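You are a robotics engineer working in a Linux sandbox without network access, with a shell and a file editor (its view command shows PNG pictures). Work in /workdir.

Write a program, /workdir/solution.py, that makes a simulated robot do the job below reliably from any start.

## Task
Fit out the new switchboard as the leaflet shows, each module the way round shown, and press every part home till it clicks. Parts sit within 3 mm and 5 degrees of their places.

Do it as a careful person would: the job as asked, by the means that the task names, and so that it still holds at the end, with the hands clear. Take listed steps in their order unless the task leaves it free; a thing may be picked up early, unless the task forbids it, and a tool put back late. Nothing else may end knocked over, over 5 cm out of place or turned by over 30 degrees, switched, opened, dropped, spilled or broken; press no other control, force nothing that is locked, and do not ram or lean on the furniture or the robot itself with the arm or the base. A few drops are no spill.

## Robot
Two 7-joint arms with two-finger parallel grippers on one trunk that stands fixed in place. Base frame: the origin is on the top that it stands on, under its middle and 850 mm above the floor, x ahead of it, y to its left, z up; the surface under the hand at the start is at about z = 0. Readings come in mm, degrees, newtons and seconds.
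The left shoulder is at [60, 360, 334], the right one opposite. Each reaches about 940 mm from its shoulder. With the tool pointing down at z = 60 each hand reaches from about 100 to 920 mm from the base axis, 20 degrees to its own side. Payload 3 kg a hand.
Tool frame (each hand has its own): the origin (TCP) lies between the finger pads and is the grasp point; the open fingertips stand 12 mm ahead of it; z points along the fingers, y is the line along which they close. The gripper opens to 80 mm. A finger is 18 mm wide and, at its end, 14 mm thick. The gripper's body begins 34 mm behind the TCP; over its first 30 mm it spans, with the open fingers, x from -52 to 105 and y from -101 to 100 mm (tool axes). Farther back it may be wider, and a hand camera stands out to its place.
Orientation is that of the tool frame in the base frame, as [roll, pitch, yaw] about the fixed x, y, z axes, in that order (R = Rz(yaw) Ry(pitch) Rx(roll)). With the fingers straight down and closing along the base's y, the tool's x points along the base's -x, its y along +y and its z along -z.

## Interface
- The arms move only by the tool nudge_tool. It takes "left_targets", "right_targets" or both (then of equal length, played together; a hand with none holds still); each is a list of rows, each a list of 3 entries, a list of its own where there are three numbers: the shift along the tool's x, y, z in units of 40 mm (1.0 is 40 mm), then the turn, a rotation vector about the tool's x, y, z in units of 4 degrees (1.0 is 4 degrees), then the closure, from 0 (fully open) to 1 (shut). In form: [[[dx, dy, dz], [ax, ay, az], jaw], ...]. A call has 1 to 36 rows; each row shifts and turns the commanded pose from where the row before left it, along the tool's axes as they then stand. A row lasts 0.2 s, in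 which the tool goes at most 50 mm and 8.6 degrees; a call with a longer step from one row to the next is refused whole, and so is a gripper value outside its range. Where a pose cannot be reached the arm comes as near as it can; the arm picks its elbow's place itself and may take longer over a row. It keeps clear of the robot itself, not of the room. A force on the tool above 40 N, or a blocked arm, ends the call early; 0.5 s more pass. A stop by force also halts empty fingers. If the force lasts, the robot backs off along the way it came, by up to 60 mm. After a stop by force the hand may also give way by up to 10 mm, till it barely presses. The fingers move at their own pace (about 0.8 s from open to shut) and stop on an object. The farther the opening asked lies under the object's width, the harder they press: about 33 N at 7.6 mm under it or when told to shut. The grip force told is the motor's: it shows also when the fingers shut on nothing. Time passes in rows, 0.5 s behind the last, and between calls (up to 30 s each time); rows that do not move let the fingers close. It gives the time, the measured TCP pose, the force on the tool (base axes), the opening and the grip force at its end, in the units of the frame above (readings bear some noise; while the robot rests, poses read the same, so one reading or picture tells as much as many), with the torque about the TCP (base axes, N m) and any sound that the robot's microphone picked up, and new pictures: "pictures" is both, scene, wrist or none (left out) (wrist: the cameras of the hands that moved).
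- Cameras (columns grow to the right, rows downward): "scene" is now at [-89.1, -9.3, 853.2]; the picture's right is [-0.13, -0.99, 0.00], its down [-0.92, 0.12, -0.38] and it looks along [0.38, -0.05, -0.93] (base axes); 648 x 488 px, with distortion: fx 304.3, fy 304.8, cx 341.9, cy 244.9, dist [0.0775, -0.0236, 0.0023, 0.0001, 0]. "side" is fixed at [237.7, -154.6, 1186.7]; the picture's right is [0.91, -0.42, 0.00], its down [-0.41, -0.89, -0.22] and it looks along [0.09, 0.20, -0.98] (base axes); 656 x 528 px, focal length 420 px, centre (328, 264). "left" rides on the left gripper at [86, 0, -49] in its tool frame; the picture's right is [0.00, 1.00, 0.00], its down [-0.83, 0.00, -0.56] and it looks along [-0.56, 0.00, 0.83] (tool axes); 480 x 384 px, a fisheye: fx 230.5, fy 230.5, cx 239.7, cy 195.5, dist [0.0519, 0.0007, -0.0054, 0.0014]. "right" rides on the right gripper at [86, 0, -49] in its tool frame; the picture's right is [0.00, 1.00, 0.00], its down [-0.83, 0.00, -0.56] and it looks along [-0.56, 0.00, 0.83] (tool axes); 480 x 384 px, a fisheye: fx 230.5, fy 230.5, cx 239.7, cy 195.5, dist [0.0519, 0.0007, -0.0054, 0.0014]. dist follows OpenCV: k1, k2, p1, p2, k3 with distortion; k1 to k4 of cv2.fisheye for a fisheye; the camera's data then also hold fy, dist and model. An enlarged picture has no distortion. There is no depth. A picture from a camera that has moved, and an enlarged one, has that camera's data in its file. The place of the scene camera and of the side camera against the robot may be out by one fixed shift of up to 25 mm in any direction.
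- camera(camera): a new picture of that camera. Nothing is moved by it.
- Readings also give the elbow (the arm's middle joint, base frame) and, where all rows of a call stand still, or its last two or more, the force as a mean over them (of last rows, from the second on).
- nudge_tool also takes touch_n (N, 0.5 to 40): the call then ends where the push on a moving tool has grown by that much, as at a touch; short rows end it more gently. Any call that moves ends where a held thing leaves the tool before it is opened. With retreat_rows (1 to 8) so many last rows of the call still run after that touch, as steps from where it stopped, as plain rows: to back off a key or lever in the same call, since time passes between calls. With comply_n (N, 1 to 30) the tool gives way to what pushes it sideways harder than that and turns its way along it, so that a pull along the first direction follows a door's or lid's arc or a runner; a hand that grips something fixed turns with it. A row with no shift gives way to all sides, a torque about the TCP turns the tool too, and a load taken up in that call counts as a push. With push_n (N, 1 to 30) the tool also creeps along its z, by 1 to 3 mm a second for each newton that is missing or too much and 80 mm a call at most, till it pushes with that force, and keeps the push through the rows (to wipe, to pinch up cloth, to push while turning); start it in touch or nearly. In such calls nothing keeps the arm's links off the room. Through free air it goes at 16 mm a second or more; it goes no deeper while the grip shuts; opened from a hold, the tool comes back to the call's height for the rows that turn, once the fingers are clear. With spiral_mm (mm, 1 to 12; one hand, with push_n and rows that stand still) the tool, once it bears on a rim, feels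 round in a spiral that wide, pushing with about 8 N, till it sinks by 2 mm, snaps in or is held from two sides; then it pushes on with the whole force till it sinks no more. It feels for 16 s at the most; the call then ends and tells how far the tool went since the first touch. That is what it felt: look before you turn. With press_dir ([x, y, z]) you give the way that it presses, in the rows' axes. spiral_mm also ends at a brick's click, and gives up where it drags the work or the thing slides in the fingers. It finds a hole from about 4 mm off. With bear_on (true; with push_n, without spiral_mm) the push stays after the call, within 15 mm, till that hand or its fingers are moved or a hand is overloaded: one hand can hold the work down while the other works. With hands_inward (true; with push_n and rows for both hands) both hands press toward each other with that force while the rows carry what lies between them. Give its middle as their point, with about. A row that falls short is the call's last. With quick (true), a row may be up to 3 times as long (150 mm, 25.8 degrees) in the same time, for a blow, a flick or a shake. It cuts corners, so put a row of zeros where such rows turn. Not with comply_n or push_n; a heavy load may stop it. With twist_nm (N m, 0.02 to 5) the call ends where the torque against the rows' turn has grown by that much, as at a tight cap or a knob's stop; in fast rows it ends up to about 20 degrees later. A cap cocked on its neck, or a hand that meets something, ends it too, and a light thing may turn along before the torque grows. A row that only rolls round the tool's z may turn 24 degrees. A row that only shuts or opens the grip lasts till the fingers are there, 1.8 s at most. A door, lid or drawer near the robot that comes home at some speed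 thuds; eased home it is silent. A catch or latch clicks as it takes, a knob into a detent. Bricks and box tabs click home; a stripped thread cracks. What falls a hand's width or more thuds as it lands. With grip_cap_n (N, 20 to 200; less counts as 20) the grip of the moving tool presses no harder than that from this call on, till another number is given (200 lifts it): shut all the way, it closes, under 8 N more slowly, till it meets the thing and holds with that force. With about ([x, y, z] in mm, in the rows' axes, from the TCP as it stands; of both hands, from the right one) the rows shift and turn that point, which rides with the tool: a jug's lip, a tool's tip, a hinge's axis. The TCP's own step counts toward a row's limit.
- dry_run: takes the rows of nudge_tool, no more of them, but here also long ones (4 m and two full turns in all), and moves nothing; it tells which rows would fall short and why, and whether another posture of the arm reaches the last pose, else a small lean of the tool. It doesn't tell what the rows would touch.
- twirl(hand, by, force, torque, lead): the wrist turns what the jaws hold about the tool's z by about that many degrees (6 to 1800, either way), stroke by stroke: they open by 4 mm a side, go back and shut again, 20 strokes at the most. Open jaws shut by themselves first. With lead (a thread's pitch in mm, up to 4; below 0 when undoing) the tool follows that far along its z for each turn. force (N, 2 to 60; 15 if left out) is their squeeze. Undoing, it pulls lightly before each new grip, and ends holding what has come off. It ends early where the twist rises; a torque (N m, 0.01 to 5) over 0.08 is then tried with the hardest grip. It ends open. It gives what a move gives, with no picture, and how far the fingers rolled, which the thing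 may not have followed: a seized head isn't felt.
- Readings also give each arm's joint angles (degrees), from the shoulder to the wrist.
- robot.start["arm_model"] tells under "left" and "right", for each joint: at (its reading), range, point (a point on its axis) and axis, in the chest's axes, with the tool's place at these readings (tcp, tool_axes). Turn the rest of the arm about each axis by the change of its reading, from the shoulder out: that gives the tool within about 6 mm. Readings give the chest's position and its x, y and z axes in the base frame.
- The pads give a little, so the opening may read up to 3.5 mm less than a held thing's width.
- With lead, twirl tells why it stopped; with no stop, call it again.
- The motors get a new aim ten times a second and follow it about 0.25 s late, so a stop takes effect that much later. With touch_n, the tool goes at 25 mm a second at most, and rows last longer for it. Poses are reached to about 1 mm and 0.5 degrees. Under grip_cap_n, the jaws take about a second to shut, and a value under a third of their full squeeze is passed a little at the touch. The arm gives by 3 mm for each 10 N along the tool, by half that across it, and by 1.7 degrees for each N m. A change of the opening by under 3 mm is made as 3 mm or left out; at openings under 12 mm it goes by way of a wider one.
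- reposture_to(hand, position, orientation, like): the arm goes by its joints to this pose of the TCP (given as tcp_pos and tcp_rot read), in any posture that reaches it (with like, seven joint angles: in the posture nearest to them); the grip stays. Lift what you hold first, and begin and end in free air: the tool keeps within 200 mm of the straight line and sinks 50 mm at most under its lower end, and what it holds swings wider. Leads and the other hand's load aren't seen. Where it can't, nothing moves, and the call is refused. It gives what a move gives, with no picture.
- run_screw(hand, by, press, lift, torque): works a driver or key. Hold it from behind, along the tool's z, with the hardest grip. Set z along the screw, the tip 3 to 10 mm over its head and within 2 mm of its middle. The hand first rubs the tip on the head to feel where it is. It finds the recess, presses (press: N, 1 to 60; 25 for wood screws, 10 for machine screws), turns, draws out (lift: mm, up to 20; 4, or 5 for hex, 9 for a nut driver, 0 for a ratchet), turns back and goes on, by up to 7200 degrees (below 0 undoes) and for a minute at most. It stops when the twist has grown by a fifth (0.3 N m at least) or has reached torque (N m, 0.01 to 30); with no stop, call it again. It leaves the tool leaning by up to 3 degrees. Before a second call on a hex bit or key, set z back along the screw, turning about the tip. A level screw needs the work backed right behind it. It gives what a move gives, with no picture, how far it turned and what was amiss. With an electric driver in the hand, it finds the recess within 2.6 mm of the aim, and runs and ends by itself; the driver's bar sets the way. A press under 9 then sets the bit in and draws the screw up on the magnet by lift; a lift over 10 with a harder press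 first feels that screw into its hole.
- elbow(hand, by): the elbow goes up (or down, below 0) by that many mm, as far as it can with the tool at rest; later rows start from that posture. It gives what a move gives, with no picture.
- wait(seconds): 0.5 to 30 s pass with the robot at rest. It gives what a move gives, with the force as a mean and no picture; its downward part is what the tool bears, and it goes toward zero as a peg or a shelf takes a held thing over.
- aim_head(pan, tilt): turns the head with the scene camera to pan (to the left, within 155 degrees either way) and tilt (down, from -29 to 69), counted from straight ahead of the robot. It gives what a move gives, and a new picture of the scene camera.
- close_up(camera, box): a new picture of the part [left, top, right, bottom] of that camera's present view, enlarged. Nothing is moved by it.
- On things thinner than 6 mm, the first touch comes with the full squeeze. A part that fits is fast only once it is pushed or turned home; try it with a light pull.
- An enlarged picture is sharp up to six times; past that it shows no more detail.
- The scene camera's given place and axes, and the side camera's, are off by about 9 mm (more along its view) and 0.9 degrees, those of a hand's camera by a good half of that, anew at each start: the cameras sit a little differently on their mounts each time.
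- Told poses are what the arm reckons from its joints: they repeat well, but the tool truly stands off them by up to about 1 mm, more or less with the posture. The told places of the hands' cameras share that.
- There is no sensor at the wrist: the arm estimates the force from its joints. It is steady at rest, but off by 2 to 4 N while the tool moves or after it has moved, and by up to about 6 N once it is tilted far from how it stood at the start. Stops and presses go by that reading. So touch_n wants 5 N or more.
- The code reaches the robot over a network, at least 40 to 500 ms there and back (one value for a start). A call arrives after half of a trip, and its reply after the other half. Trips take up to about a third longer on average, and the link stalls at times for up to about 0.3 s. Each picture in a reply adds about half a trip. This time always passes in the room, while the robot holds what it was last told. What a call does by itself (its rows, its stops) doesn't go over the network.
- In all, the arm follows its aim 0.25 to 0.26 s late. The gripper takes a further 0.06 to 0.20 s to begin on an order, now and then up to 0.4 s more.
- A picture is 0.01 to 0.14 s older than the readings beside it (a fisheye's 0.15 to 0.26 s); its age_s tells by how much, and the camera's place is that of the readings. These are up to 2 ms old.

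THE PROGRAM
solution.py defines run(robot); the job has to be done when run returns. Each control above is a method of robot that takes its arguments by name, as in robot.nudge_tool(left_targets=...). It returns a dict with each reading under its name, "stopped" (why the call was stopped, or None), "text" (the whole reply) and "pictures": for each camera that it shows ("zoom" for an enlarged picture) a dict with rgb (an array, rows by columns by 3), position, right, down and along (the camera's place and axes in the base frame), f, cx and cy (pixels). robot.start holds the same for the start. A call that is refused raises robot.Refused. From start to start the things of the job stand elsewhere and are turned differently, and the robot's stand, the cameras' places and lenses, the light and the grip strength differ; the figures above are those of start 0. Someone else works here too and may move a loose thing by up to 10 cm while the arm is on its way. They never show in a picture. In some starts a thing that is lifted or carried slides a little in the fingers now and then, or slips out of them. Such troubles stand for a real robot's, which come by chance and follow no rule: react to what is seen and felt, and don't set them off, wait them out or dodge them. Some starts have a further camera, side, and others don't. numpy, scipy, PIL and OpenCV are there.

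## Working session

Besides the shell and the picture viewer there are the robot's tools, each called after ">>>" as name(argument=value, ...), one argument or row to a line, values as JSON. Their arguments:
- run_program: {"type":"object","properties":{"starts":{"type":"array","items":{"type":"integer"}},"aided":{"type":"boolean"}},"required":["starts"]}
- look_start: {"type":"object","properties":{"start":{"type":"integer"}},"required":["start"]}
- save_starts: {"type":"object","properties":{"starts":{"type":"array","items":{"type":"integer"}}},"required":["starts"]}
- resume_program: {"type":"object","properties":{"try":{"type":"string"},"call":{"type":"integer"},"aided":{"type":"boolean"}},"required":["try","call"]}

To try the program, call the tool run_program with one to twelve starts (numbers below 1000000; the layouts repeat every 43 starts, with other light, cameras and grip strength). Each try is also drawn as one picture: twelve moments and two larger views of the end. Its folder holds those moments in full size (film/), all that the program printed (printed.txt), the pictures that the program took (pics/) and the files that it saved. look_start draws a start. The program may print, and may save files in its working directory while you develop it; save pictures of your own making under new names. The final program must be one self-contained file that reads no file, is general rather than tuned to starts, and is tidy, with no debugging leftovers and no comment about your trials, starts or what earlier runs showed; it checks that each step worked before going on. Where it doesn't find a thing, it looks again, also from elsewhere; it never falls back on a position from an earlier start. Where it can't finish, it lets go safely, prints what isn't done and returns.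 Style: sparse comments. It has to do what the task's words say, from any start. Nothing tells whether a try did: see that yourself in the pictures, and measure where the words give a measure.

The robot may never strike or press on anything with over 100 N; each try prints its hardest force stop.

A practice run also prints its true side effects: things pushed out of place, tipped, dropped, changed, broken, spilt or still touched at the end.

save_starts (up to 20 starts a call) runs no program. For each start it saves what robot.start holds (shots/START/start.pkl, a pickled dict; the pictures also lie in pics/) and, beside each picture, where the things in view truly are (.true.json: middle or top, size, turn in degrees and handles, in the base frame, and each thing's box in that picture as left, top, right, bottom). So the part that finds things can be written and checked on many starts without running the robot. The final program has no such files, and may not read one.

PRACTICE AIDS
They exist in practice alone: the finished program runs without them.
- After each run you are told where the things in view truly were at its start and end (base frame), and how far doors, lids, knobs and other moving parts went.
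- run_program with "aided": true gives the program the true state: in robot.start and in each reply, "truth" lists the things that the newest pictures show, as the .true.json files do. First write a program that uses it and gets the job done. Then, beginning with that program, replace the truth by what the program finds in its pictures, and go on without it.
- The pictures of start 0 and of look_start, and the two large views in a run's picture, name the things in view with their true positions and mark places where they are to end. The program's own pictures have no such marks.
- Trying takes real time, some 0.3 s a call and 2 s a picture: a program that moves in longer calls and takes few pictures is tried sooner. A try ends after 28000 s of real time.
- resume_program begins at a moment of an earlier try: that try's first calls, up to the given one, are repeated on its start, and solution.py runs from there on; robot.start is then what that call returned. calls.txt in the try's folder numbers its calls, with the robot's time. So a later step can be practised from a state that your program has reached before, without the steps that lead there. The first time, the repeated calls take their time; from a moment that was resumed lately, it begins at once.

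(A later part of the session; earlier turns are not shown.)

```bash
cd /workdir && cat src/d_motion.py; cat dbg.py
```

```text
# ---------------------------------------------------------------- arms

LIMITS = np.array([[-164, 164], [-99, 99], [-164, 164], [6, 174], [-164, 164], [-33, 179], [-209, 119]])
UPPER_ARM, FOREARM, WRIST = np.array([82.5, 0, 316]), np.array([-82.5, 0, 384]), np.array([-88, 0, 207])
HAND_RIM = np.array([[x, y, -40] for x, y in ((130, 0), (-52, 0), (0, 101), (0, -101),
                                              (20, 98), (20, -98), (-20, 98), (-20, -98))])
BASE_RADIUS = 101
FINGER_REACH = 12
FINGERTIPS = np.array([(9, 0, FINGER_REACH), (-9, 0, FINGER_REACH)])
CARRY_HEIGHT = 110


class Trouble(Exception):
    """A step did not work."""


@dataclass
class Load:
    """What a hand holds: where it stood, the tool's planned pose in its frame, and how it has slid from that."""
    kind: str
    origin: np.ndarray
    hold: np.ndarray
    slide: np.ndarray
    width: float
    reversed: bool = False

    @property
    def place(self):
        return self.slide @ np.linalg.inv(self.hold)


def free_lean(z, height):
    """How far the tool may lean at z on a way that crosses at that height."""
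    return np.interp(z, [72, height], [0, 32])


class Kinematics:
    def __init__(self, start, side):
        self.sign = 1 if side == 'right' else -1
        self.shoulder = np.add(start['chest position'], start['arm_model'][side]['point'][0])
        self.refused = []

    def chain(self, joints):
        """Elbow, wrist and tool positions and tool rotations for rows of joint angles."""
        q = np.atleast_2d(joints) * [self.sign, 1, self.sign, 1, self.sign, 1, self.sign]
        upper = turn('ZYZ', q[:, :3])
        fore = upper @ turn('y', q[:, 3:4])
        hand = fore @ turn('ZY', q[:, 4:6])
        elbow = self.shoulder + upper @ UPPER_ARM
        wrist = elbow + fore @ FOREARM
        return elbow, wrist, wrist + hand @ WRIST, hand @ turn('z', q[:, 6:])

    def postures(self, tool):
        """All postures that reach a pose, over a grid of angles of the last joint."""
        q7 = np.arange(LIMITS[6, 0] + 1, LIMITS[6, 1], 2.0)
        wrist = tool[:3, :3] @ turn('z', -self.sign * q7[:, None])
        span = np.einsum('nji,nj->ni', wrist, tool[:3, 3] - wrist @ WRIST - self.shoulder)
        upper, fore = norm(UPPER_ARM), norm(FOREARM)
        with np.errstate(invalid='ignore'):
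            q4 = (np.arccos((norm(span) ** 2 - upper ** 2 - fore ** 2) / (2 * upper * fore))
                  + np.arcsin(UPPER_ARM[0] / upper) - np.arcsin(FOREARM[0] / fore))
            across = UPPER_ARM[0] * np.cos(q4) - UPPER_ARM[2] * np.sin(q4) + FOREARM[0]
            along = UPPER_ARM[0] * np.sin(q4) + UPPER_ARM[2] * np.cos(q4) + FOREARM[2]
            swivel = np.arcsin(-self.sign * span[:, 1] / across)
        found = [np.zeros((0, 7))]
        real = np.isfinite(swivel)
        if real.any():
            q7, wrist, span, q4, across, along, swivel = (
                values[real] for values in (q7, wrist, span, q4, across, along, swivel))
            for q5 in (swivel, np.copysign(np.pi, swivel) - swivel):
                q6 = np.arctan2(across * np.cos(q5), along) - np.arctan2(span[:, 0], span[:, 2])
                lower = np.c_[np.degrees(q4), np.degrees(q5), wrap(np.degrees(q6) - 90) + 90]
                arm = wrist @ turn('YZY', lower * [1, self.sign, 1]).transpose(0, 2, 1)
                angles = np.degrees([self.sign * np.arctan2(arm[:, 1, 2], arm[:, 0, 2]),
                                     np.arccos(np.clip(arm[:, 2, 2], -1, 1)),
                                     self.sign * np.arctan2(arm[:, 2, 1], -arm[:, 2, 0])]).T
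                found += [np.c_[angles, lower, q7], np.c_[wrap(angles * [1, -1, 1] + [180, 0, 180]), lower, q7]]
        found = np.vstack(found)
        found = found[((found > LIMITS[:, 0] + 1) & (found < LIMITS[:, 1] - 1)).all(1) & (np.abs(found[:, 1]) < 82)]
        return found[self.wrist_gap(found) > 2] if len(found) else found

    @staticmethod
    def features(joints):
        """Coordinates in which distance means motion, also with the upper arm upright."""
        q1, q2, q3 = joints[:, :3].T
        return np.c_[q1 + q3, 2 * q2 * np.cos(np.radians(q1)), 2 * q2 * np.sin(np.radians(q1)),
                     0.6 * q1, 0.6 * q3, joints[:, 3:]]

    @staticmethod
    def wrist_gap(joints):
        """The gap between the wrist's housings and the arm's own shoulder, all taken as balls."""
        upper = turn('ZYZ', joints[:, :3])
        fore = upper @ turn('YZ', joints[:, 3:5])
        centre = upper @ (UPPER_ARM + turn('y', joints[:, 3:4]) @ FOREARM)[..., None]
        wrist = centre + np.concatenate([fore @ np.array([[0, 84, 0], [0, 81, -63], [0, 0, 4]]).T,
                                         fore @ turn('y', joints[:, 5:6]) @ np.array([[-88, 0, -6], [-88, 0, 60]]).T], 2)
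        shoulder = turn('z', joints[:, :1]) @ np.array([[0, -86, 0], [0, 88, 0], [0, 0, 0], [0, 0, -80], [0, 0, -160]]).T
        gaps = np.linalg.norm(shoulder[..., None] - wrist[:, :, None], axis=1) - [123, 103, 122, 111, 113]
        return gaps.min((1, 2))

    def body_gap(self, joints):
        """The gap between the arm and the mast or the other arm's shoulder."""
        elbow, wrist, tip, rotation = self.chain(joints)
        flange, other = tip - WRIST[2] * rotation[:, :, 2], self.shoulder * [1, -1, 1]
        mast = norm(np.linspace(elbow, wrist, 6)[..., :2]).min(0)
        return np.minimum(np.minimum(norm(flange - other), norm(wrist - other)) - 205, mast - 105)

    def strain(self, joints):
        """Grows near joint limits, near the robot itself, with the elbow swung aside and near refused postures."""
        margin = np.minimum(joints - LIMITS[:, 0], LIMITS[:, 1] - joints)
        strain = 400 * (np.exp(-margin / [8, 8, 8, 5, 5, 5, 8])).sum(1)
        strain += 2000 * np.exp(-np.maximum(self.wrist_gap(joints), -30) / 5)
        strain += 1000 * np.exp(-np.maximum(self.body_gap(joints), -30) / 8)
        # Folded with the wrist turned this way, the arm drifts toward its own shoulder.
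        strain += 600 * (joints[:, 4] < -90) * np.clip((joints[:, 3] - 150) / 10, 0, 1)
        strain += 0.1 * (joints[:, 1] * np.sin(np.radians(joints[:, 2]))) ** 2 + 0.01 * joints[:, 2] ** 2
        for refused in self.refused:
            strain += 30000 * np.exp(-(norm(self.features(joints) - self.features(refused[None])) / 12) ** 2)
        return strain

    def room(self, tool):
        """How far the hand stays off the two arms' bases."""
        rim = apply(tool, HAND_RIM)[:, :2]
        return min(norm(rim - self.shoulder[:2] * [1, side]).min() for side in (1, -1)) - BASE_RADIUS

    def ease(self, tool):
        """The least strain with which a pose is reached."""
        postures = self.postures(tool)
        return self.strain(postures).min() if len(postures) and self.room(tool) >= 0 else np.inf

    def outward(self, place):
        way = (place - self.shoulder) * [1, 1, 0]
        return way / norm(way)

    def is_cramped(self, tool):
        """Close to the arm's base with the camera outward, where a lean frees the wrist."""
        return norm((tool[:3, 3] - self.shoulder)[:2]) < 205 and tool[:3, 0] @ self.outward(tool[:3, 3]) > 0.5

    def leaning(self, tool, angle):
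        about = Rotation.from_rotvec(angle * np.cross(self.outward(tool[:3, 3]), [0, 0, 1]), degrees=True)
        return pose(tool[:3, 3], about.as_matrix() @ tool[:3, :3])

    def follow(self, joints, tools, height):
        """The smoothest row of postures along a row of tool poses, and its cost.

        High up the tool may lean outward, which lets the wrist turn over.
        """
        layers, sources, cost = [np.array([joints])], [], np.zeros(1)
        allowed = min(0, self.room(tools[0]), self.room(tools[-1])) - 2
        for tool in tools:
            last = tool is tools[-1]
            leans = {lean: self.leaning(tool, lean) for lean in range(0, 1 if last else int(free_lean(tool[2, 3], height)) + 1, 8)}
            options = {lean: self.postures(leant) for lean, leant in leans.items() if self.room(leant) >= allowed}
            if not sum(map(len, options.values())):
                return np.inf, None
            layer = np.vstack(list(options.values()))
            steps = cdist(self.features(layers[-1]), self.features(layer), 'sqeuclidean') + cost[:, None]
            sources.append(steps.argmin(0))
            cost = steps.min(0) + self.strain(layer) * (20 if last else 0.5)
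            cost += np.concatenate([np.full(len(postures), 3 * lean) for lean, postures in options.items()])
            layers.append(layer)
        index, postures = cost.argmin(), []
        for layer, source in zip(layers[::-1], sources[::-1]):
            postures.insert(0, layer[index])
            index = source[index]
        return cost.min(), postures

    def strays(self, first, last, line, height, tilt):
        """How badly a plain joint move leaves a line of points or the upright, or grazes the arm; 1 is fair."""
        between = np.linspace(first, last, 9)[1:-1]
        places, rotations = self.chain(between)[2:]
        off = norm(places[:, None] - line).min(1) / np.interp(places[:, 2], [80, 110], [3, 9])
        lean = np.degrees(np.arccos(np.clip(-rotations[:, 2, 2], -1, 1))) - tilt - free_lean(places[:, 2], height)
        return max(off.max(), lean.max() / 4, 1 - self.wrist_gap(between).min() / 2)

    def thinned(self, joints, postures, *route):
        """The fewest of these postures that still keep the tool on the line."""
        chosen = [joints]
        while postures:
            near = [i for i, posture in enumerate(postures) if np.abs(posture - chosen[-1]).max() < 60]
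            index = next((i for i in near[::-1] if self.strays(chosen[-1], postures[i], *route) < 1), 0)
            if self.strays(chosen[-1], postures[index], *route) > 2.5:
                return None
            chosen.append(postures[index])
            postures = postures[index + 1:]
        return chosen[1:]

    def climb(self, place, height):
        """Corners of the way up from a place; near its base the arm can only rise slantwise."""
        steep = max(min(height, 74 + 0.55 * (norm((place - self.shoulder)[:2]) - 162)), place[2])
        out = self.outward(place) * max(height - steep, 0) / 0.55
        return [np.r_[place[:2], steep], np.r_[(place + out)[:2], max(height, steep)]]

    def leg(self, joints, tool, goal, height):
        """Postures that take the tool up, across and down to the goal, or None."""
        corners = np.array([tool[:3, 3], *self.climb(tool[:3, 3], height),
                            *self.climb(goal[:3, 3], height)[::-1], goal[:3, 3]])
        lengths = norm(np.diff(corners, axis=0))
        marks = np.r_[0, np.cumsum(lengths + 1e-3)]
        line = np.array([np.interp(np.linspace(0, marks[-1], 400), marks, axis) for axis in corners.T]).T
        crossing = np.array([0, 0, 1, 0, 0])
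        swing, leans, plans = wrap(yaw_of(goal) - yaw_of(tool)), np.array([lean_of(tool), lean_of(goal)]), []
        for by in (swing, swing - np.copysign(360, swing)):
            counts = np.ceil(np.maximum(lengths / 15 - 0.01, crossing * max(abs(by) / 10, 10))).astype(int)
            stations = [(start + (end - start) * t, done + share * (t - 1))
                        for start, end, count, share, done in zip(corners, corners[1:], counts, crossing, crossing.cumsum())
                        for t in np.linspace(0, 1, count + 1)[1:]]
            tools = [pointing_down(place, yaw_of(tool) + by * t, leans @ (1 - t, t)) for place, t in stations]
            cost, postures = self.follow(joints, tools, height)
            postures = postures and self.thinned(joints, postures, line, height, np.abs(leans).max())
            if postures:
                plans.append((cost + 20 * abs(by), postures))
        return min(plans, key=lambda plan: plan[0])[1] if plans else None

    def ways(self, joints, tool, goal, height):
        """The direct way, then ways over open ground, where the wrist can unwind."""
        yield self.leg(joints, tool, goal, height)
        for yaw in sorted(range(0, 360, 60), key=lambda yaw: abs(wrap(yaw - yaw_of(tool)))):
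            halt = pointing_down([305, -40 * self.sign, height + 15], yaw)
            first = self.leg(joints, tool, halt, height)
            second = first and self.leg(first[-1], halt, goal, height)
            yield second and first + second

    def plan(self, joints, tool, goal, height):
        """The first way that ends in an easy posture, else the one that ends easiest."""
        found, easy = [], self.ease(goal) + 100
        for postures in filter(None, self.ways(joints, tool, goal, height)):
            found.append((self.strain(postures[-1][None])[0], postures))
            if found[-1][0] < easy:
                break
        return min(found, key=lambda way: way[0])[1] if found else None


class Arm:
    def __init__(self, robot, side):
        self.robot, self.side, self.reply = robot, side, robot.start
        self.kinematics = Kinematics(robot.start, side)
        self.aim, self.opening = self.tool, 80
        self.lens = lens = robot.start['pictures'][side]
        axes = Rotation.from_matrix(np.c_[lens['right'], lens['down'], lens['along']]).as_matrix()
        self.lens_place = np.linalg.inv(self.tool) @ pose(lens['position'], axes)
        self.mount, self.calibrated = np.zeros(6), False
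        self.held, self.lost, self.clicked = None, None, False

    def reading(self, name):
        return np.array(self.reply[f'{self.side}_{name}'], float)

    @property
    def tool(self):
        return pose(self.reading('tcp_pos'), turn('xyz', self.reading('tcp_rot')))

    def listen(self, reply):
        self.clicked |= any('heard' in line and ('snap' in line or 'click' in line) for line in reply['text'].split('\n'))
        return reply

    def take_in(self, reply, goal):
        """Keeps the readings of a move; gives why it was stopped, if it was."""
        self.reply = self.listen(reply)
        stopped = reply['stopped'] or ('out of reach' if 'out of reach' in reply['text'] else None)
        self.aim = self.tool if stopped else goal
        note_reply(self, stopped)
        if stopped and 'blocked' in stopped:
            self.kinematics.refused.append(self.reading('joint angles'))
        if self.held and self.reading('width') < self.held.width - 3:
            self.held, self.lost = None, self.held
            raise Trouble('the part slipped out of the fingers')
        return stopped

    def glide(self, stations, **options):
        """Moves through a row of poses; gives why it was stopped, if it was."""
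        twists = map(twist_between, [self.aim, *stations], stations)
        rows = [[(twist[:3] / 40).tolist(), (twist[3:] / 4).tolist(), 1 - self.opening / 80] for twist in twists]
        return self.take_in(self.robot.nudge_tool(**{f'{self.side}_targets': rows}, **options), stations[-1])

    def nudge(self, goal=None, opening=None, pace=15, **options):
        """A straight move, pace mm a row."""
        self.opening = self.opening if opening is None else float(opening)
        twist = twist_between(self.aim, self.aim if goal is None else goal)
        count = int(min(36, max(1, np.ceil(norm(twist[:3]) / pace), np.ceil(norm(twist[3:]) / 5))))
        return self.glide([twisted(self.aim, twist * (i + 1) / count) for i in range(count)], **options)

    def rub(self, radius):
        """Moves level in a widening spiral, and back to its middle."""
        return self.glide([*(shifted(self.aim, turn('z', 30 * i)[:, 0] * radius * i / 35) for i in range(1, 36)), self.aim])

    def adopt(self, joints):
        """Goes by the joints to a posture; tells whether the arm got there."""
        (place,), (rotation,) = self.kinematics.chain(joints)[2:]
        try:
            reply = self.robot.reposture_to(hand=self.side, position=place.tolist(), like=joints.tolist(),
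                                            orientation=Rotation.from_matrix(rotation).as_euler('xyz', degrees=True).tolist())
            stopped = self.take_in(reply, pose(place, rotation))
        except self.robot.Refused:
            log('REFUSED', np.round(joints), np.round(place))
            stopped = 'blocked'
        if stopped and 'blocked' not in stopped:
            raise Trouble(stopped)
        if stopped:
            self.kinematics.refused.append(joints)
        return not stopped

    def travel(self, goal, height=CARRY_HEIGHT):
        """Moves up, across and down through free air, minding the arm's posture."""
        kinematics, escapes = self.kinematics, 0
        for attempt in range(15):
            postures = kinematics.plan(self.reading('joint angles'), self.tool, goal, height)
            if postures and all(self.adopt(joints) for joints in postures):
                return
            cramped = norm((self.tool[:3, 3] - kinematics.shoulder)[:2]) < 235
            if cramped and escapes < 4 and (not postures or attempt % 3 == 2):
                log('ESCAPE')
                away = 18 * kinematics.outward(self.tool[:3, 3]) + (0, 0, 12)
                self.nudge(shifted(kinematics.leaning(self.tool, 3), away), pace=6)
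                kinematics.refused.clear()
                escapes += 1
            elif not postures:
                break
        raise Trouble(f'the {self.side} arm finds no way to {np.round(goal[:3, 3])}')

    def blocks(self):
        half = float(self.reading('width')) / 2
        return np.array([*(block(20, 15.5, -10, 13, y=side * (half + 7.4)) for side in (1, -1)),
                         *(block(24, 33, -40, -8, y=side * (half + 16)) for side in (1, -1)),
                         block(87, 202, -100, -33, x=-8.5)])

    def look(self, points):
        """An enlarged picture of the hand's camera round these points."""
        lens = self.lens
        local = apply(np.linalg.inv(self.tool @ twisted(self.lens_place, self.mount)), points)
        slant = np.arctan2(norm(local[:, :2]), local[:, 2])
        radius = lens['f'] * slant * (1 + lens['dist'][0] * slant ** 2)
        pixels = local[:, :2] * (radius / (norm(local[:, :2]) + 1e-9))[:, None] + [lens['cx'], lens['cy']]
        size = np.array(lens['rgb'].shape[1::-1])
        pixels = np.clip(pixels, 0, size)
        half = np.clip(np.ptp(pixels, axis=0).max() / 2, 45, 170)
        middle = np.clip((pixels.min(0) + pixels.max(0)) / 2, half, size - half)
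        box = [int(value) for value in (*(middle - half), *(middle + half))]
        picture = self.listen(self.robot.close_up(camera=self.side, box=box))['pictures']['zoom']
        return View(picture, self.tool @ self.lens_place, self.mount, [(self.tool, self.blocks())])


import pickle, traceback, builtins, time as _time
np.set_printoptions(precision=2,suppress=True,linewidth=200,legacy='1.25')
_View=View.__init__
_n=[0];_calls=[0]
_log=open('log.txt','w');_jl=open('joints.txt','w');_al=open('adopt.txt','w')
def log(*a): builtins.print(*a,file=_log,flush=True)
def print(*a): log('PRINT',*a);builtins.print(*a)
def _init(self,picture,told,mount,blockers):
    _View(self,picture,told,mount,blockers);_n[0]+=1;self.n=_n[0]
    p=dict(picture);p.update(told=told,mount=mount.copy(),blockers=blockers);self.picture=p;self.canvas=np.asarray(p['rgb'])[:,:,::-1].copy()
    pickle.dump(p,open('v%03d.pkl'%self.n,'wb'));_log.write('[v%03d] '%self.n)
    cv2.imwrite('v%03d.jpg'%self.n,self.canvas)
View.__init__=_init
def show(v,items):
    im=v.canvas
    for shape,T in items:
        c=Contour(v,shape,T,1,[(T2,s2.solids) for s2,T2 in items if s2 is not shape])
        if not c.count: continue
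        w=c.nearest(c.moves(T),.45)[1]**2
        for e,wi in zip(v.project(apply(T,shape.edges[c.shown])),w):
            m=e.mean(0);e=m+(e-m)*.5
            cv2.line(im,tuple((e[0]*16).astype(int)),tuple((e[1]*16).astype(int)),(0,255,0) if wi>.4 else (255,0,255),1,cv2.LINE_AA,4)
    cv2.imwrite('v%03d.jpg'%v.n,im)
def note_reply(arm,stopped):
    q=arm.reading('joint angles')
    if q[3]>150 and arm.tool[2,3]<90: builtins.print(_calls[0],arm.tool[:3,3].round(),round(lean_of(arm.tool)),q.round(),'gap',arm.kinematics.wrist_gap(q[None]).round(),stopped and stopped[:60],file=_jl,flush=True)
    h=[l for l in arm.reply['text'].split('\n') if 'heard' in l]
    if h or (stopped and 'the force' not in stopped[:45]): log('   !',_calls[0],arm.tool[:3,3].round(),'w',arm.reading('width'),h,stopped)
def _plain(x):
    if isinstance(x,(Sighting,Load)): return (type(x).__name__,dict(x.__dict__))
    return x
def _back(x):
    return globals()[x[0]](**x[1]) if isinstance(x,tuple) and x and x[0] in('Sighting','Load') else x
def checkpoint(job,name):
    log('=====' if name in SHAPES else '  --',name,'t',(job.arm or job.arms['left']).reply['time'],'call',_calls[0])
    d={k:v for k,v in job.__dict__.items() if k not in('robot','arms','arm','board')}
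    d['seen']=[_plain(s) for s in job.seen];d['released']=_plain(job.released)
    arms={s:{k:_plain(v) for k,v in a.__dict__.items() if k not in('robot','kinematics')} for s,a in job.arms.items()}
    pickle.dump((d,arms,job.arm and job.arm.side),open('state%d.pk'%_calls[0],'wb'))
def restore(robot,f):
    d,arms,side=pickle.load(open('/workdir/runs/'+f+'.pk','rb'))
    job=Job.__new__(Job);job.__dict__.update(d);job.seen=[_back(s) for s in job.seen];job.robot=robot;job.arms={};job.released=_back(d.get('released'));job.__dict__.setdefault('misses',0);job.__dict__.setdefault('last_known',300);job.__dict__.setdefault('case_lost',False)
    for s,v in arms.items():
        a=job.arms[s]=Arm.__new__(Arm);a.__dict__.update({k:_back(x) for k,x in v.items()});a.robot=robot;a.__dict__.setdefault('lost',None);a.kinematics=Kinematics(robot.start,s);a.reply=robot.start
    job.arm=job.arms.get(side);job.board=assembly(job.fitted);_calls[0]=int(f.split('state')[1])
    return job
class _Counting:
    def __init__(s,r): s._r=r;s._q={};s.start=r.start;s.Refused=r.Refused
    def __getattr__(s,n):
        def f(**k):
            _calls[0]+=1
            try: r=getattr(s._r,n)(**k)
            except s.Refused as e:
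                if n=='reposture_to': _al.write(repr((_calls[0],k['hand'],list(s._q.get(k['hand'],[])),k['like'],None,str(e)))+'\n');_al.flush()
                raise
            if n=='reposture_to': _al.write(repr((_calls[0],k['hand'],list(s._q.get(k['hand'],[])),k['like'],list(r[k['hand']+'_joint angles']),r['stopped']))+'\n');_al.flush()
            for h in ('left','right'):
                if h+'_joint angles' in r: s._q[h]=r[h+'_joint angles']
            if r.get('stopped') and 'force' in r['stopped'] and 'as much as was asked' not in r['stopped']: log('   ! FORCE',_calls[0],r['stopped'][:200])
            return r
        return f
_run=run
def run(robot):
    try: _run(_Counting(robot))
    except Exception as e:
        log(traceback.format_exc());builtins.print('EXC',repr(e))
    log('END calls',_calls[0])
```

```bash
cd /workdir && cat src/e_job.py
```

```text
# ---------------------------------------------------------------- the job

# The leaflet's steps; places are in the case's frame, whose y points to the yellow arrow.
SUNK = 12.5
STEPS = [(kind, flat(*place)) for kind, place in (
    ('black rocker', (-56.25, 32, SUNK)), ('black rocker', (-33.75, 32, SUNK)),
    ('blue bell push', (-11.25, 32, SUNK)), ('blank module', (11.25, 32, SUNK)),
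    ('fan regulator', (45, 32, SUNK)),
    ('white outlet', (-45, -32, SUNK)), ('black rocker', (-11.25, -32, SUNK)),
    ('red lamp rocker', (11.25, -32, SUNK)), ('grey outlet', (45, -32, SUNK)),
    ('cover plate', (0, 0, 36)),
    ('knob', (45, 32, 45.5)),
    ('green cap', (-45, -32, 36.5)), ('orange cap', (45, -32, 36.5)))]


@dataclass
class Handling:
    """How a kind of part is taken, put in and pressed, in its own frame."""
    widths: dict        # between the fingers, for each yaw of the tool
    height: float       # of the TCP in the grip
    entry: float        # how far over its seat it begins to go in
    let_go: float       # how far over its seat it may be let go
    floor: float        # the level that the fingertips must not pass while they hold it; 0 if there is none
    spot: np.ndarray    # where the fingertips press
    spread: float = 0   # their opening for that
    slides: tuple = (0,)


ACROSS = {90: 21.7, 270: 21.7, 0: 44, 180: 44}
ROCKER = Handling(ACROSS, 34, 23.5, 20.5, 50.5, flat(4, -7, 35.7))
WIDE = Handling(dict.fromkeys(QUARTERS, 44), 34, 23.5, 20.5, 50.5, flat(0, 0, FACE), spread=14)
CAP = Handling({90: 13.8, 270: 13.8}, 26, 9, 6, 0, flat(0, 0, 26.2))
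HANDLING = {
    'black rocker': ROCKER, 'blue bell push': ROCKER, 'red lamp rocker': ROCKER,
    'blank module': Handling(ACROSS, 34, 23.5, 20.5, 50.5, flat(4, 0, FACE)),
    'fan regulator': WIDE, 'white outlet': WIDE, 'grey outlet': WIDE, 'green cap': CAP, 'orange cap': CAP,
    'knob': Handling(dict.fromkeys(QUARTERS, 25), 17, 9.5, 6.5, 0, flat(0, 0, 16)),
    # The cover's middle bar ends lower than the modules, so one edge of the tilted fingers presses it.
    'cover plate': Handling({0: 18, 180: 18}, 12.5, 9.5, 11, 46, pose((0, -2, 8), turn('x', 15)) @ flat(0, 14, 0), slides=(45, -45)),
}
PARKING = {'left': pointing_down((380, 500, 380), 180), 'right': pointing_down((280, -620, 400), 135)}
WINDOWS = {'case': [(265, -50, 130), (265, -230, 130), (265, 130, 130)],
           'cover plate': [(300, -385, 130), (300, -540, 130), (300, -230, 130)],
           'tray': [(305, y, 100) for y in (300, 150, 450, 0, 580, -150)]}
BACK_OF_COUNTER = 430
CLEAR, GOOD = 0.43, 0.5


def square(x, y, half, z):
    return np.array([(x + a * half, y + b * half, z) for a in (-1, 1) for b in (-1, 1)])


def corners(kind, place):
    blocks = SHAPES[kind].blocks
    return apply(place, np.stack(np.meshgrid(*np.c_[blocks[:, 0].min(0), blocks[:, 1].max(0)]), -1).reshape(-1, 3))


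def upright(tool):
    return pointing_down(tool[:3, 3], yaw_of(tool))


def unrolled(tool):
    return pointing_down(tool[:3, 3], yaw_of(tool), lean_of(tool))


def at_height(tool, z):
    return shifted(tool, (0, 0, z - tool[2, 3]))


def grip_width(kind, hold):
    return HANDLING[kind].widths[round(yaw_of(hold)) % 360]


class Job:
    def __init__(self, robot):
        self.robot = robot
        self.arms = {side: Arm(robot, side) for side in ('left', 'right')}
        self.arm = None
        self.seen, self.fitted, self.barred = [], [], []
        self.case, self.board = None, assembly([])
        self.case_lost, self.case_rough = True, True
        self.tray_yaw = None
        self.released, self.misses = None, 0
        self.last_known = 300

    def use(self, side):
        """Only one arm at a time is out over the work."""
        if self.arm is not self.arms[side]:
            other = self.arms['right' if side == 'left' else 'left']
            other.travel(PARKING[other.side])
            self.arm, self.case_rough = self.arms[side], True
        if not self.arm.calibrated:
            self.calibrate()

    # ---- finding things

    def on_case(self, place):
        return (np.abs(apply(np.linalg.inv(self.case), place[:3, 3])[:2]) < (111, 76)).all()

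    def note(self, view, kinds, window, least=FAIR):
        """Brings what is known of a window of the counter up to date."""
        found = [sighting for sighting in recognise(view, kinds, window)
                 if sighting.support > least and not self.on_case(sighting.place)]
        self.seen = found + [old for old in self.seen if not (
            old.kind in kinds and np.abs(old.place[:2, 3] - window[:2]).max() < window[2] - 8
            or any(apart(old.place, new.place) < 20 for new in found))]
        return found

    def overlook(self, window, yaw=0):
        x, y, half = window
        self.arm.travel(pointing_down((max(x + 40, 345), y, 220), yaw))
        return self.arm.look(square(x, y, half + (25 if half < 120 else 60), 30))

    def search(self, kind, window, yaw):
        """Looks for a part that is missing; for a small one, enlarged patch by patch."""
        view = self.overlook(window, yaw)
        if kind not in SMALL_PARTS:
            self.note(view, [kind], window)
            return
        for x in 170, 270, 370:
            for y in window[1] - 50, window[1] + 50:
                self.note(self.arm.look(square(x, y, 75, 20)), SMALL_PARTS, (x, y, 55), CLEAR)

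    def find_case(self):
        board = assembly(STEPS[:len(self.fitted) + bool(self.released)])
        windows = WINDOWS['case'] if self.case is None else [(*self.case[:2, 3], 130), *WINDOWS['case']]
        for yaw in (0, 40, -40):
            for window in windows:
                view = self.overlook(window, yaw)
                fits = [fit_freely(view, board, place @ flat(0, 0, 0, angle), 6)
                        for place in likely_places(view, board, np.eye(4), window, 2) for angle in (0, 180)]
                fits = [(borne.mean() - 0.06 * colour_misfit(view, board, place), place) for place, borne in fits]
                log('find case', [(p[:3, 3], round(yaw_of(p)), round(s, 2)) for s, p in fits])
                support, place = max(fits, key=lambda fitted: fitted[0], default=(0, None))
                if support > FAIR:
                    along = view.camera[:3, 2]
                    self.case = flat(*place[:3, 3] - along * place[2, 3] / along[2], yaw_of(place))
                    self.case_lost, self.case_rough = False, True
                    return
        raise Trouble('the case is nowhere to be seen')

    def calibrate(self):
        """Finds how the hand's camera sits on its mount, from views of the case from three sides."""
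        arm, board = self.arm, self.board
        for attempt in range(4):
            if self.case_lost or attempt:
                self.find_case()
            views = []
            for yaw, back, z in ((90, 10, 150), (0, 30, 125), (-90, 20, 110)):
                yaw += yaw_of(self.case) + 25 * attempt
                arm.travel(pointing_down(apply(flat(*self.case[:2, 3], z, yaw), (-back, 0, 0)), yaw))
                view = arm.look(corners('case', self.case))
                place, borne = fit_freely(view, board, self.case, 20)
                views.append((view.told, np.linalg.inv(view.camera) @ place, borne.mean()))

            def misfit(values):
                case = flat(*values[6:8], 0, values[8])
                return np.concatenate([*(twist_between(case, twisted(told, values[:6]) @ seen) * [1, 1, 1, 2, 2, 2]
                                         for told, seen, _ in views), values[:6] * [0.1, 0.1, 0.1, 1, 1, 1]])

            result = least_squares(misfit, np.r_[arm.mount, self.case[:2, 3], yaw_of(self.case)])
            log('calib', result.x, [round(v[2], 2) for v in views], np.abs(result.fun[:-6]).max())
            if np.abs(result.fun[:-6]).max() < 1.5 and min(support for _, _, support in views) > FAIR:
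                arm.mount, arm.calibrated = result.x[:6], True
                self.case = flat(*result.x[6:8], 0, result.x[8])
                return
        raise Trouble(f'the {arm.side} camera cannot be calibrated')

    def read_tray(self):
        """The parts lie on the tray all one way round, which the rockers show."""
        for yaw in (0, 40, -40):
            for window in sorted(WINDOWS['tray'][:3]):
                self.note(self.overlook(window, yaw), SMALL_PARTS, window, CLEAR)
            log([(s.kind, s.place[:2, 3].round().tolist(), round(yaw_of(s.place)), round(s.support, 2)) for s in self.seen])
            yaws = np.array([yaw_of(part.place) for part in self.seen if SHAPES[part.kind].lookalikes != (0,)])
            agreeing = (np.abs(wrap(yaws[:, None] - yaws)) < 6).sum(1)
            if agreeing.max(initial=0) >= 3:
                self.tray_yaw = yaws[agreeing.argmax()]
                return
        raise Trouble('the tray of parts is nowhere to be seen')

    def way_round(self, part):
        """A part that looks the same both ways round is taken to lie as the others do."""
        if SHAPES[part.kind].lookalikes == (0,):
            period = 1 if part.kind == 'knob' else 180
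            off = yaw_of(part.place) - self.tray_yaw
            return part.place @ flat(0, 0, 0, wrap(off, period) - off)
        return part.place

    # ---- taking a part

    def finger_room(self, kind, place, hold):
        """The free space beside the fingers when they lie against the part."""
        room, back = 30, np.linalg.inv(place @ hold)
        for other in self.seen:
            if apart(other.place, place) > 20 and other.kind in SMALL_PARTS:
                x, y, z = apply(back @ other.place, SHAPES[other.kind].edges.reshape(-1, 3)).T
                beside = (z < FINGER_REACH + 2) & (np.abs(x) < 11)
                room = min([room, *(np.abs(y[beside]) - grip_width(kind, hold) / 2 - 14)])
        return room

    def choose_hold(self, part, seat):
        """The cost of the easiest grip on a part, and the tool's pose for it in the part's frame."""
        way, place, ease, options = HANDLING[part.kind], self.way_round(part), self.arm.kinematics.ease, []
        for yaw, width in way.widths.items():
            for slide in way.slides:
                hold = pointing_down((slide, 0, way.height), yaw)
                if part.kind in SMALL_PARTS and self.arm.kinematics.is_cramped(place @ hold):
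                    hold = pointing_down((slide, 0, way.height), yaw, -9)
                tool = place @ hold
                x, _, z = apply(tool, HAND_RIM).T
                cost = (ease(tool) + ease(shifted(tool, (0, 0, 28))) + ease(self.case @ seat @ hold)
                        + 500 * (slide < 0) + 500 * (slide * np.cos(np.radians(yaw)) > 0)
                        + 500 * (width > min(way.widths.values()))
                        + 10 * max(0, (x - 0.7 * z).max() - BACK_OF_COUNTER)
                        + 100 * max(0, 4 - self.finger_room(part.kind, place, hold)) ** 2
                        + 0.3 * abs(wrap(yaw_of(tool) - yaw_of(self.arm.aim)))
                        + 5000 * sum(apart(tool, bad) < 10 and abs(wrap(yaw_of(tool) - yaw_of(bad))) < 15 for bad in self.barred))
                options.append((cost, hold))
        return min(options, key=lambda option: option[0])

    def approach(self, kind, seat):
        """Brings the hand over a part of this kind, as a fresh close look shows it; gives the part and the hold."""
        kinds = SMALL_PARTS if kind in SMALL_PARTS else [kind]
        windows = WINDOWS.get(kind) or sorted(WINDOWS['tray'], key=lambda window: abs(window[1] - self.last_known))
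        searches = [(window, yaw) for yaw in (0, 40) for window in windows]
        for _ in range(len(searches) + 8):
            options = [(*self.choose_hold(part, seat), part) for part in self.seen if part.kind == kind]
            options = [option for option in options if option[0] < np.inf]
            if not options:
                if not searches:
                    break
                self.search(kind, *searches.pop(0))
                continue
            _, hold, part = min(options, key=lambda option: option[0])
            tool = self.way_round(part) @ hold
            hover = unrolled(at_height(tool, tool[2, 3] + (32 if kind in SMALL_PARTS else 46)))
            self.seen.remove(part)
            self.barred.append(hover)
            self.arm.travel(hover)
            self.barred.pop()
            x, y = part.place[:2, 3]
            view = self.arm.look(square(x, y, 50, 25) if kind in SMALL_PARTS else corners(kind, part.place))
            for part in self.note(view, kinds, (x, y, 42)):
                show(view, [(SHAPES[part.kind], part.place)])
                if part.kind == kind:
                    cost, hold = self.choose_hold(part, seat)
                    tool = self.way_round(part) @ hold
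                    log('close', kind, part.place[:3, 3], round(yaw_of(part.place), 1), 'sup %.2f ev %.0f cost %.0f' % (part.support, part.evidence, cost), 'hold', round(yaw_of(hold)))
                    if part.support < GOOD:
                        self.seen.remove(part)
                    elif cost < np.inf and apart(tool, hover) < 8 and abs(wrap(yaw_of(tool) - yaw_of(hover))) < 15:
                        return part, hold
        raise Trouble(f'no {kind} is to be seen within reach')

    def lower(self, goal, gap):
        """Goes down to the goal, making up for the arm's lag from gap mm above it; ends at a touch.

        Gives how far above the goal the tool stands.
        """
        arm = self.arm
        above = shifted(goal, (0, 0, gap))
        if not arm.nudge(above, pace=5, touch_n=9):
            lag = (arm.tool[:3, 3] - above[:3, 3]) * [1, 1, 0]
            arm.nudge(shifted(goal, -lag), pace=2, touch_n=9)
        log('  lower end', arm.tool[:3, 3] - goal[:3, 3], arm.reading('wrist_force'))
        return arm.tool[2, 3] - goal[2, 3]

    def take(self, kind, place, hold):
        """From above a part: grips it and lifts it."""
        arm, width = self.arm, grip_width(kind, hold)
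        tool = place @ hold @ flat(0, (0, 1.3, -1.3)[self.misses % 3], 0)
        hover = at_height(tool, arm.aim[2, 3])
        arm.nudge(hover, opening=width + (7 if self.on_case(place) else np.clip(self.finger_room(kind, place, hold), 4, 12)))
        arm.nudge()
        self.misses += 1
        self.barred.append(tool)
        if self.lower(tool, SHAPES[kind].top + FINGER_REACH + 3 - hold[2, 3]) > 2.5:
            arm.nudge(hover)
            raise Trouble(f'the fingers met something beside the {kind}')
        arm.nudge(opening=0)
        log('  gripped', arm.reading('width'), arm.reading('gripper_force'))
        if not -3.5 < arm.reading('width') - width < 1.5:
            arm.nudge(opening=width + 6)
            arm.nudge(hover)
            raise Trouble(f'the {kind} is not between the fingers')
        self.seen = [other for other in self.seen if apart(other.place, place) > 10]
        self.released, self.misses, self.barred = None, 0, []
        slide = np.linalg.inv(arm.tool) @ place @ upright(hold)
        slide[1, 3] = 0
        arm.held = Load(kind, place, upright(hold), slide, float(arm.reading('width')))
        arm.nudge(unrolled(hover), pace=6)

    # ---- putting it in

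    def track_case(self, view, blockers):
        case, borne = fit(view, self.board, self.case, [5, 5, 0, 0, 0, 1.5], [3, 3, 0, 0, 0, 1], blockers)
        log('case', twist_between(self.case, case)[[0, 1, 5]], round(borne.mean(), 2))
        # The slots repeat, so a case that has been moved may still seem to fit a little way off.
        if borne.mean() < 0.4 or not self.case_rough and apart(case, self.case) > 2.5:
            self.case_lost = True
            raise Trouble('the case is not where it was')
        self.case, self.case_rough = case, False

    def sight_seat(self, seat):
        """From above the seat: how the held part hangs, and where the seat is."""
        arm, load = self.arm, self.arm.held
        shape = joined([(load.kind, np.linalg.inv(load.hold))])
        view = arm.look(np.vstack([corners(load.kind, arm.tool @ load.place), square(*(self.case @ seat)[:2, 3], 50, 36)]))
        held, borne = fit(view, shape, arm.tool @ load.slide, [3, 1, 6, 0, 0, 0], [2, 0.7, 3, 0.4, 0.4, 0.5])
        tipped, better = fit(view, shape, arm.tool @ load.slide, [6, 1, 6, 0, 9, 0], [2, 0.7, 3, 0.4, 3, 0.5])
        if better.mean() > borne.mean() + 0.15:
            held, borne = tipped, better
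        log('held', twist_between(arm.tool, held), round(borne.mean(), 2), round(better.mean(), 2))
        if borne.mean() < GOOD:
            self.put_back()
            raise Trouble(f'the {load.kind} has shifted in the fingers')
        load.slide = np.linalg.inv(arm.tool) @ held
        self.track_case(view, [(held, shape.solids)])
        show(view, [(shape, held), (self.board, self.case)])

    def release(self):
        arm, load = self.arm, self.arm.held
        arm.held = None
        arm.nudge(opening=grip_width(load.kind, load.hold) + 7)
        arm.nudge(shifted(arm.aim, (0, 0, 25)), pace=6)

    def put_back(self):
        arm, load = self.arm, self.arm.held
        tool = load.origin @ np.linalg.inv(load.place)
        arm.travel(unrolled(shifted(tool, (0, 0, 30))), 150 if load.kind == 'cover plate' else CARRY_HEIGHT)
        arm.nudge(shifted(tool, (0, 0, 30)))
        self.lower(shifted(tool, (0, 0, -1)), 12)
        self.release()
        if self.on_case(load.origin):
            self.released = load
        else:
            self.seen.append(Sighting(load.kind, load.origin, GOOD, 0))

    def insert(self, kind, seat):
        """Lets go of the held part once it has gone some way into its seat."""
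        arm, load, way = self.arm, self.arm.held, HANDLING[kind]
        lift = self.board.top + 5 - seat[2, 3]

        def goal(above, aside=(0, 0)):
            return self.case @ seat @ flat(*aside, above) @ np.linalg.inv(load.place)

        arm.travel(unrolled(goal(lift)), 150 if kind == 'cover plate' else CARRY_HEIGHT)
        checkpoint(self, 'over')
        for aside in (0, 0), (0, 0), (1.3, 0), (-1.3, 0), (0, 1.3), (0, -1.3):
            for _ in range(3):
                self.sight_seat(seat)
                off = apart(goal(lift), arm.tool)
                arm.nudge(goal(lift))
                if off < 2:
                    break
            floor = way.floor + 2 * (load.hold[0, 3] < 0)
            depth = max(-1, floor - apply(goal(0), FINGERTIPS)[:, 2].min())
            arm.clicked = False
            reached = depth + self.lower(goal(depth, aside), max(way.entry + 3 - depth, 3))
            log('  reached', round(reached, 1), 'of', round(depth, 1))
            if way.let_go < reached < way.entry + 3 and not floor:
                arm.nudge(push_n=9, spiral_mm=3)
                reached = arm.tool[2, 3] - goal(0)[2, 3]
                arm.aim = arm.tool
                log('  spiral', round(reached, 1), arm.tool[:3, 3] - goal(0)[:3, 3])
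            if reached < max(way.let_go, depth + 1.2):
                self.released = load
                self.release()
                return
            arm.nudge(goal(lift, aside), pace=6)
        if way is CAP and not load.reversed:
            load.hold, load.origin, load.reversed = flat(0, 0, 0, 180) @ load.hold, load.origin @ flat(0, 0, 0, 180), True
        else:
            self.put_back()
        raise Trouble(f'the {kind} does not go in')

    def inspect(self, kind, seat):
        """Looks whether the part that was let go stands in its seat, and the case in its place."""
        arm, shape, way = self.arm, SHAPES[kind], HANDLING[kind]
        hover = self.case @ seat @ flat(0, 0, way.entry + 20) @ self.released.hold
        if norm(arm.tool[:3, 3] - hover[:3, 3]) > 25:
            arm.travel(hover)
        view = arm.look(np.vstack([corners(kind, self.case @ seat), square(*(self.case @ seat)[:2, 3], 45, 40)]))
        place, borne = fit(view, shape, self.case @ seat @ flat(0, 0, way.entry / 2), [3, 3, way.entry / 2 + 2, 0, 0, 0],
                           [1, 1, 5, 1, 1, 0 if kind == 'knob' else 1], [(self.case, self.board.solids)])
        log('inspect', twist_between(self.case @ seat, place), round(borne.mean(), 2))
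        show(view, [(shape, place)])
        if kind in SMALL_PARTS or borne.mean() < CLEAR:
            self.track_case(view, [(place, shape.solids)])
        return borne.mean() > FAIR

    def press(self, kind, seat, most):
        """Presses a part down with growing force till it clicks; gives how far over its seat it stayed."""
        arm, way = self.arm, HANDLING[kind]
        home = self.case @ seat @ way.spot @ pointing_down((0, 0, FINGER_REACH), yaw_of(self.released.hold))
        hover = shifted(home, (0, 0, way.entry + 6))
        above = at_height(home, max(hover[2, 3], arm.aim[2, 3]))
        if arm.nudge(above, opening=way.spread):
            arm.travel(upright(above))
        arm.nudge(hover)
        rest = arm.reading('wrist_force')[2]
        self.lower(shifted(home, (0, 0, -2)), way.entry)
        trace = []
        rubs = [4.5, 3.5, 2.5] if kind == 'cover plate' else []
        for _ in range(24):
            trace.append('%.1f/%.0f' % (arm.tool[2, 3] - home[2, 3], arm.reading('wrist_force')[2] - rest))
            clicked, force = arm.clicked, arm.reading('wrist_force')[2] - rest
            if force > (22 if clicked else most) or arm.tool[2, 3] < home[2, 3] - 3:
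                break
            if rubs and force > 7 and arm.tool[2, 3] > home[2, 3] + 3:
                # The cover lies on the modules' heads; slid about, it drops over them.
                trace.append('RUB')
                arm.rub(rubs.pop())
            elif arm.nudge(shifted(arm.aim, (0, 0, -1.5))) or clicked:
                break
        log('  press', *trace, 'CLICK' if arm.clicked else 'NO CLICK')
        proud = arm.tool[2, 3] - home[2, 3]
        arm.nudge(shifted(hover, (0, 0, 10)), pace=8)
        arm.nudge(upright(arm.aim), opening=80)
        return proud

    def install(self, kind, seat):
        if self.case_lost or self.tray_yaw is None:
            self.use('left')
            if self.case_lost:
                self.find_case()
            if self.tray_yaw is None:
                self.read_tray()
        self.use('right' if kind == 'cover plate' else 'left')
        if not self.released:
            if not self.arm.held:
                part, hold = self.approach(kind, seat)
                self.take(kind, self.way_round(part), hold)
            self.insert(kind, seat)
        checkpoint(self, 'placed')
        seen = self.inspect(kind, seat)
        proud = self.press(kind, seat, 30 if seen else 8)
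        if proud < -2.5:
            self.released = None
            raise Trouble(f'the {kind} is not in its seat')
        if not self.arm.clicked and (proud < HANDLING[kind].entry - 3 or not seen):
            proud = self.press(kind, seat, 32)
        if proud > HANDLING[kind].entry - 3:
            self.take(kind, self.case @ seat @ flat(0, 0, proud), self.released.hold)
        if proud > 2.5 or not self.arm.clicked:
            raise Trouble(f'the {kind} has not clicked home')
        self.released, self.last_known = None, 300
        self.fitted.append((kind, seat))
        self.board = assembly(self.fitted)

    def back_off(self, seat):
        arm = self.arm
        if arm and arm.lost:
            place = arm.tool @ arm.lost.place
            if apart(place, self.case @ seat) < 4:
                self.released = arm.lost
            self.last_known, arm.lost = place[1, 3], None
        if arm:
            clear = 95 if self.case is not None and self.on_case(arm.tool) else 70
            arm.nudge(unrolled(at_height(arm.tool, max(clear, arm.tool[2, 3]))), pace=8)
            if not arm.held:
                arm.nudge(opening=80)

    def attempt(self, action, *arguments):
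        try:
            action(*arguments)
            return True
        except (Trouble, self.robot.Refused) as trouble:
            print(f'{action.__name__}: {trouble}')
            return False

    def run(self):
        for kind, seat in STEPS[len(self.fitted):]:
            checkpoint(self, kind)
            for _ in range(7):
                if self.attempt(self.install, kind, seat):
                    break
                self.attempt(self.back_off, seat)
            else:
                break
        for arm in self.arms.values():
            if arm.held:
                self.attempt(self.use, arm.side)
                self.attempt(self.put_back)
        if self.arm:
            self.attempt(self.arm.travel, PARKING[self.arm.side])
        undone = [kind for kind, _ in STEPS[len(self.fitted):]]
        print('Not fitted: ' + ', '.join(undone) if undone else 'Every part has clicked home.')


def run(robot):
    Job(robot).run()
```

```bash
cd /workdir && cat build.sh sub.py sm.py m2.py dev.py e8.py; ls; ls runs | tail -30
```

```text
#!/bin/bash
cd /workdir; cat src/a_head.py src/b_shapes.py src/c_vision.py src/d_motion.py "$@" > solution.py; python3 -m py_compile solution.py
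def sub(f,pairs):
    s=open(f).read()
    for a,b in pairs:
        assert s.count(a)==1,(f,a,s.count(a))
        s=s.replace(a,b)
    open(f,'w').write(s)
import sys,re,glob
# short summary of logs
for d in sys.argv[1:]:
  for f in sorted(glob.glob(f'/workdir/runs/{d}*/log.txt')):
    L=open(f).read().split('\n');print('#####',f.split('/')[-2],L[-2] if len(L)>1 else '')
    kind='';F=[];held=[];case=[];close=[];ins=[];reach=[]
    for l in L:
        m=re.match('===== (.*) t (.*) call (.*)',l)
        if m: kind=m[1];call=m[3]
        m=re.search(r'press (.*) (NO CLICK|CLICK)',l)
        if m:
            F.append(m[1].split()[-1 if m[2]=='CLICK' and 'NO' not in l else -2].split('/')[-1]+('' if 'NO CLICK' not in l else 'X'))
        m=re.search(r'held \[(.*)\] (\S+) (\S+)',l)
        if m:
            t=[float(x) for x in m[1].split()];held.append(float(m[2]))
            if abs(t[4]-9)<2 and kind!='cover plate': t[4]-=9
            if abs(t[4])>2.5 or abs(t[2])>4 or abs(t[0])>3: print('  ',kind,l[:90])
        m=re.search(r'^case \[(.*)\] (\S+)',l)
        if m: case.append(float(m[2]))
        m=re.search(r'close .* sup (\S+)',l)
        if m: close.append(float(m[1]))
        m=re.search(r'inspect \[(.*)\] (\S+)',l)
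        if m: ins.append(float(m[2]))
        m=re.search(r'reached (\S+) of (\S+)',l)
        if m and float(m[1])-float(m[2])>3.5: print('  ',kind,call,l)
        if re.search('PRINT(?! Every)|Traceback|Error|NO CLICK|RUB|spiral',l) or ('!' in l and "['heard: snap'] None" not in l): print('  ',kind,call,re.sub(r'\[v\d+\] ','',l)[:170])
    r=lambda x:'%.2f-%.2f(%d)'%(min(x),max(x),len(x)) if x else '-'
    print('   forces',*F,'| held',r(held),'case',r(case),'close',r(close),'insp',r(ins),'refused',sum('REFUSED' in l for l in L))
import sys,pickle,cv2,numpy as np
# m2.py cols size raw|ann run:n run:n ...
cols,size,mode=int(sys.argv[1]),int(sys.argv[2]),sys.argv[3];ims=[]
for a in sys.argv[4:]:
    r,ns=a.split(':')
    for n in ns.split(','):
        f='/workdir/runs/%s/v%03d'%(r,int(n))
        im=cv2.imread(f+'.jpg') if mode=='ann' else np.asarray(pickle.load(open(f+'.pkl','rb'))['rgb'])[:,:,::-1]
        im=cv2.resize(im,(size,size),interpolation=cv2.INTER_AREA if size<im.shape[0] else cv2.INTER_CUBIC);cv2.putText(im,r[4:]+':'+n,(3,14),0,.45,(0,255,255),1);ims.append(im)
while len(ims)%cols: ims.append(ims[0]*0)
cv2.imwrite('/workdir/v/a.png',np.vstack([np.hstack(ims[i:i+cols]) for i in range(0,len(ims),cols)]))
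import pickle,glob,sys,time
for f in ('a_head','b_shapes','c_vision'): exec(open(f'/workdir/src/{f}.py').read())
from mont import mont
np.set_printoptions(precision=2,suppress=True,linewidth=200)
def load(f): return pickle.load(open(f+'.pkl','rb'))
def hand_blocks(w):
    return np.array([block(20,15.5,-10,13,y=s*(w/2+7.4)) for s in (1,-1)]+[block(24,33,-40,-8,y=s*(w/2+16)) for s in (1,-1)]+[block(87,202,-100,-33,x=-8.5)],float)
def view_of(p,k):
    return View(p,told_of(p),np.array(k,float),[(pose(p['tcp'],p['R']),hand_blocks(p.get('width',80)))])
def draw(v,items,scale=1,rgb=None,thin=1):
    im=np.clip(v.image,0,255).astype(np.uint8)[:,:,::-1].copy() if rgb is None else rgb[:,:,::-1].copy()
    im=cv2.resize(im,None,fx=scale,fy=scale,interpolation=cv2.INTER_CUBIC)
    for shape,T in items:
        c=Contour(v,shape,T,1)
        if not c.count: continue
        w=c.nearest(c.moves(T),.35)[1]
        for e,wi in zip(v.project(apply(T,shape.edges[c.shown])),w):
            m=e.mean(0);e=(m+(e-m)*.6+.5)*scale-.5
            cv2.line(im,tuple((e[0]*16).astype(int)),tuple((e[1]*16).astype(int)),(0,255,0) if wi>.4 else (255,0,255),1,cv2.LINE_AA,4)
    return im

NAME={'switchboard case':'case','white outlet module':'white outlet','grey outlet module':'grey outlet','black fan knob':'knob','green safety cap':'green cap','orange safety cap':'orange cap'}
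def things(dd): return [(NAME.get(t['name'],t['name']),flat(*t['centre'][:2],t['foot_top_z'][0],t['yaw'])) for t in pickle.load(open(dd+'/truth.pk','rb')) if NAME.get(t['name'],t['name']) in SHAPES]
def vload(run,n,mount=None):
    p=pickle.load(open('/workdir/runs/%s/v%03d.pkl'%(run,n),'rb'));return View(p,told_of(p),p['mount'] if mount is None else mount,p['blockers'])
def told_of(p):
    return p['told'] if 'told' in p else pose(p['position'],Rotation.from_matrix(np.c_[p['right'],p['down'],p['along']]).as_matrix())
BIAS=(0.3,-2.4,-0.3)
_ss=Job.sight_seat
def _bias(self,seat):
    self.case_rough=True;_ss(self,seat);self.case=self.case@flat(BIAS[0],BIAS[1],0,BIAS[2]);self.case_rough=True
Job.sight_seat=_bias
def run(robot):
    job=restore(robot,'024_start15/state514');del STEPS[10:];job.run()
__pycache__
ba.py
ba2.py
ba3.py
build.sh
cal0.py
dbg.py
dev.py
e1.py
e2.py
e3.py
e4.py
e5.py
e6.py
e7.py
e8.py
ed1.py
ed2.py
ed3.py
ed4.py
ed5.py
geo0.py
k1.npy
kin.py
knobs.pk
lib0.py
m2.py
mont.py
mounts.pk
o1.txt
o2.txt
p30.py
p31.py
pics
runs
shots
sm.py
solution.py
src
src_bak027
start0
sub.py
t10.py
t11.py
t12.py
t13.py
t14.py
t15.py
t16.py
t17.py
t18.py
t19.py
t2.py
t20.py
t21.py
t22.py
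t23.py
t24.py
t25.py
t26.py
t3.py
t30.py
t31.py
t32.py
t33.py
t34.py
t35.py
t4.py
t5.py
t6.py
t7.py
t8.py
t9.py
t_plan.py
truth.py
v
vis0.py
025_start15
026_start15
027_start10
027_start17
027_start18
027_start19
027_start2
027_start20
027_start21
027_start22
028_start17
029_start15
030_start15
031_start15
032_start1
032_start20
032_start22
032_start23
032_start24
032_start25
032_start26
032_start27
032_start28
032_start29
033_start1
033_start10
033_start17
033_start18
033_start20
033_start5
```

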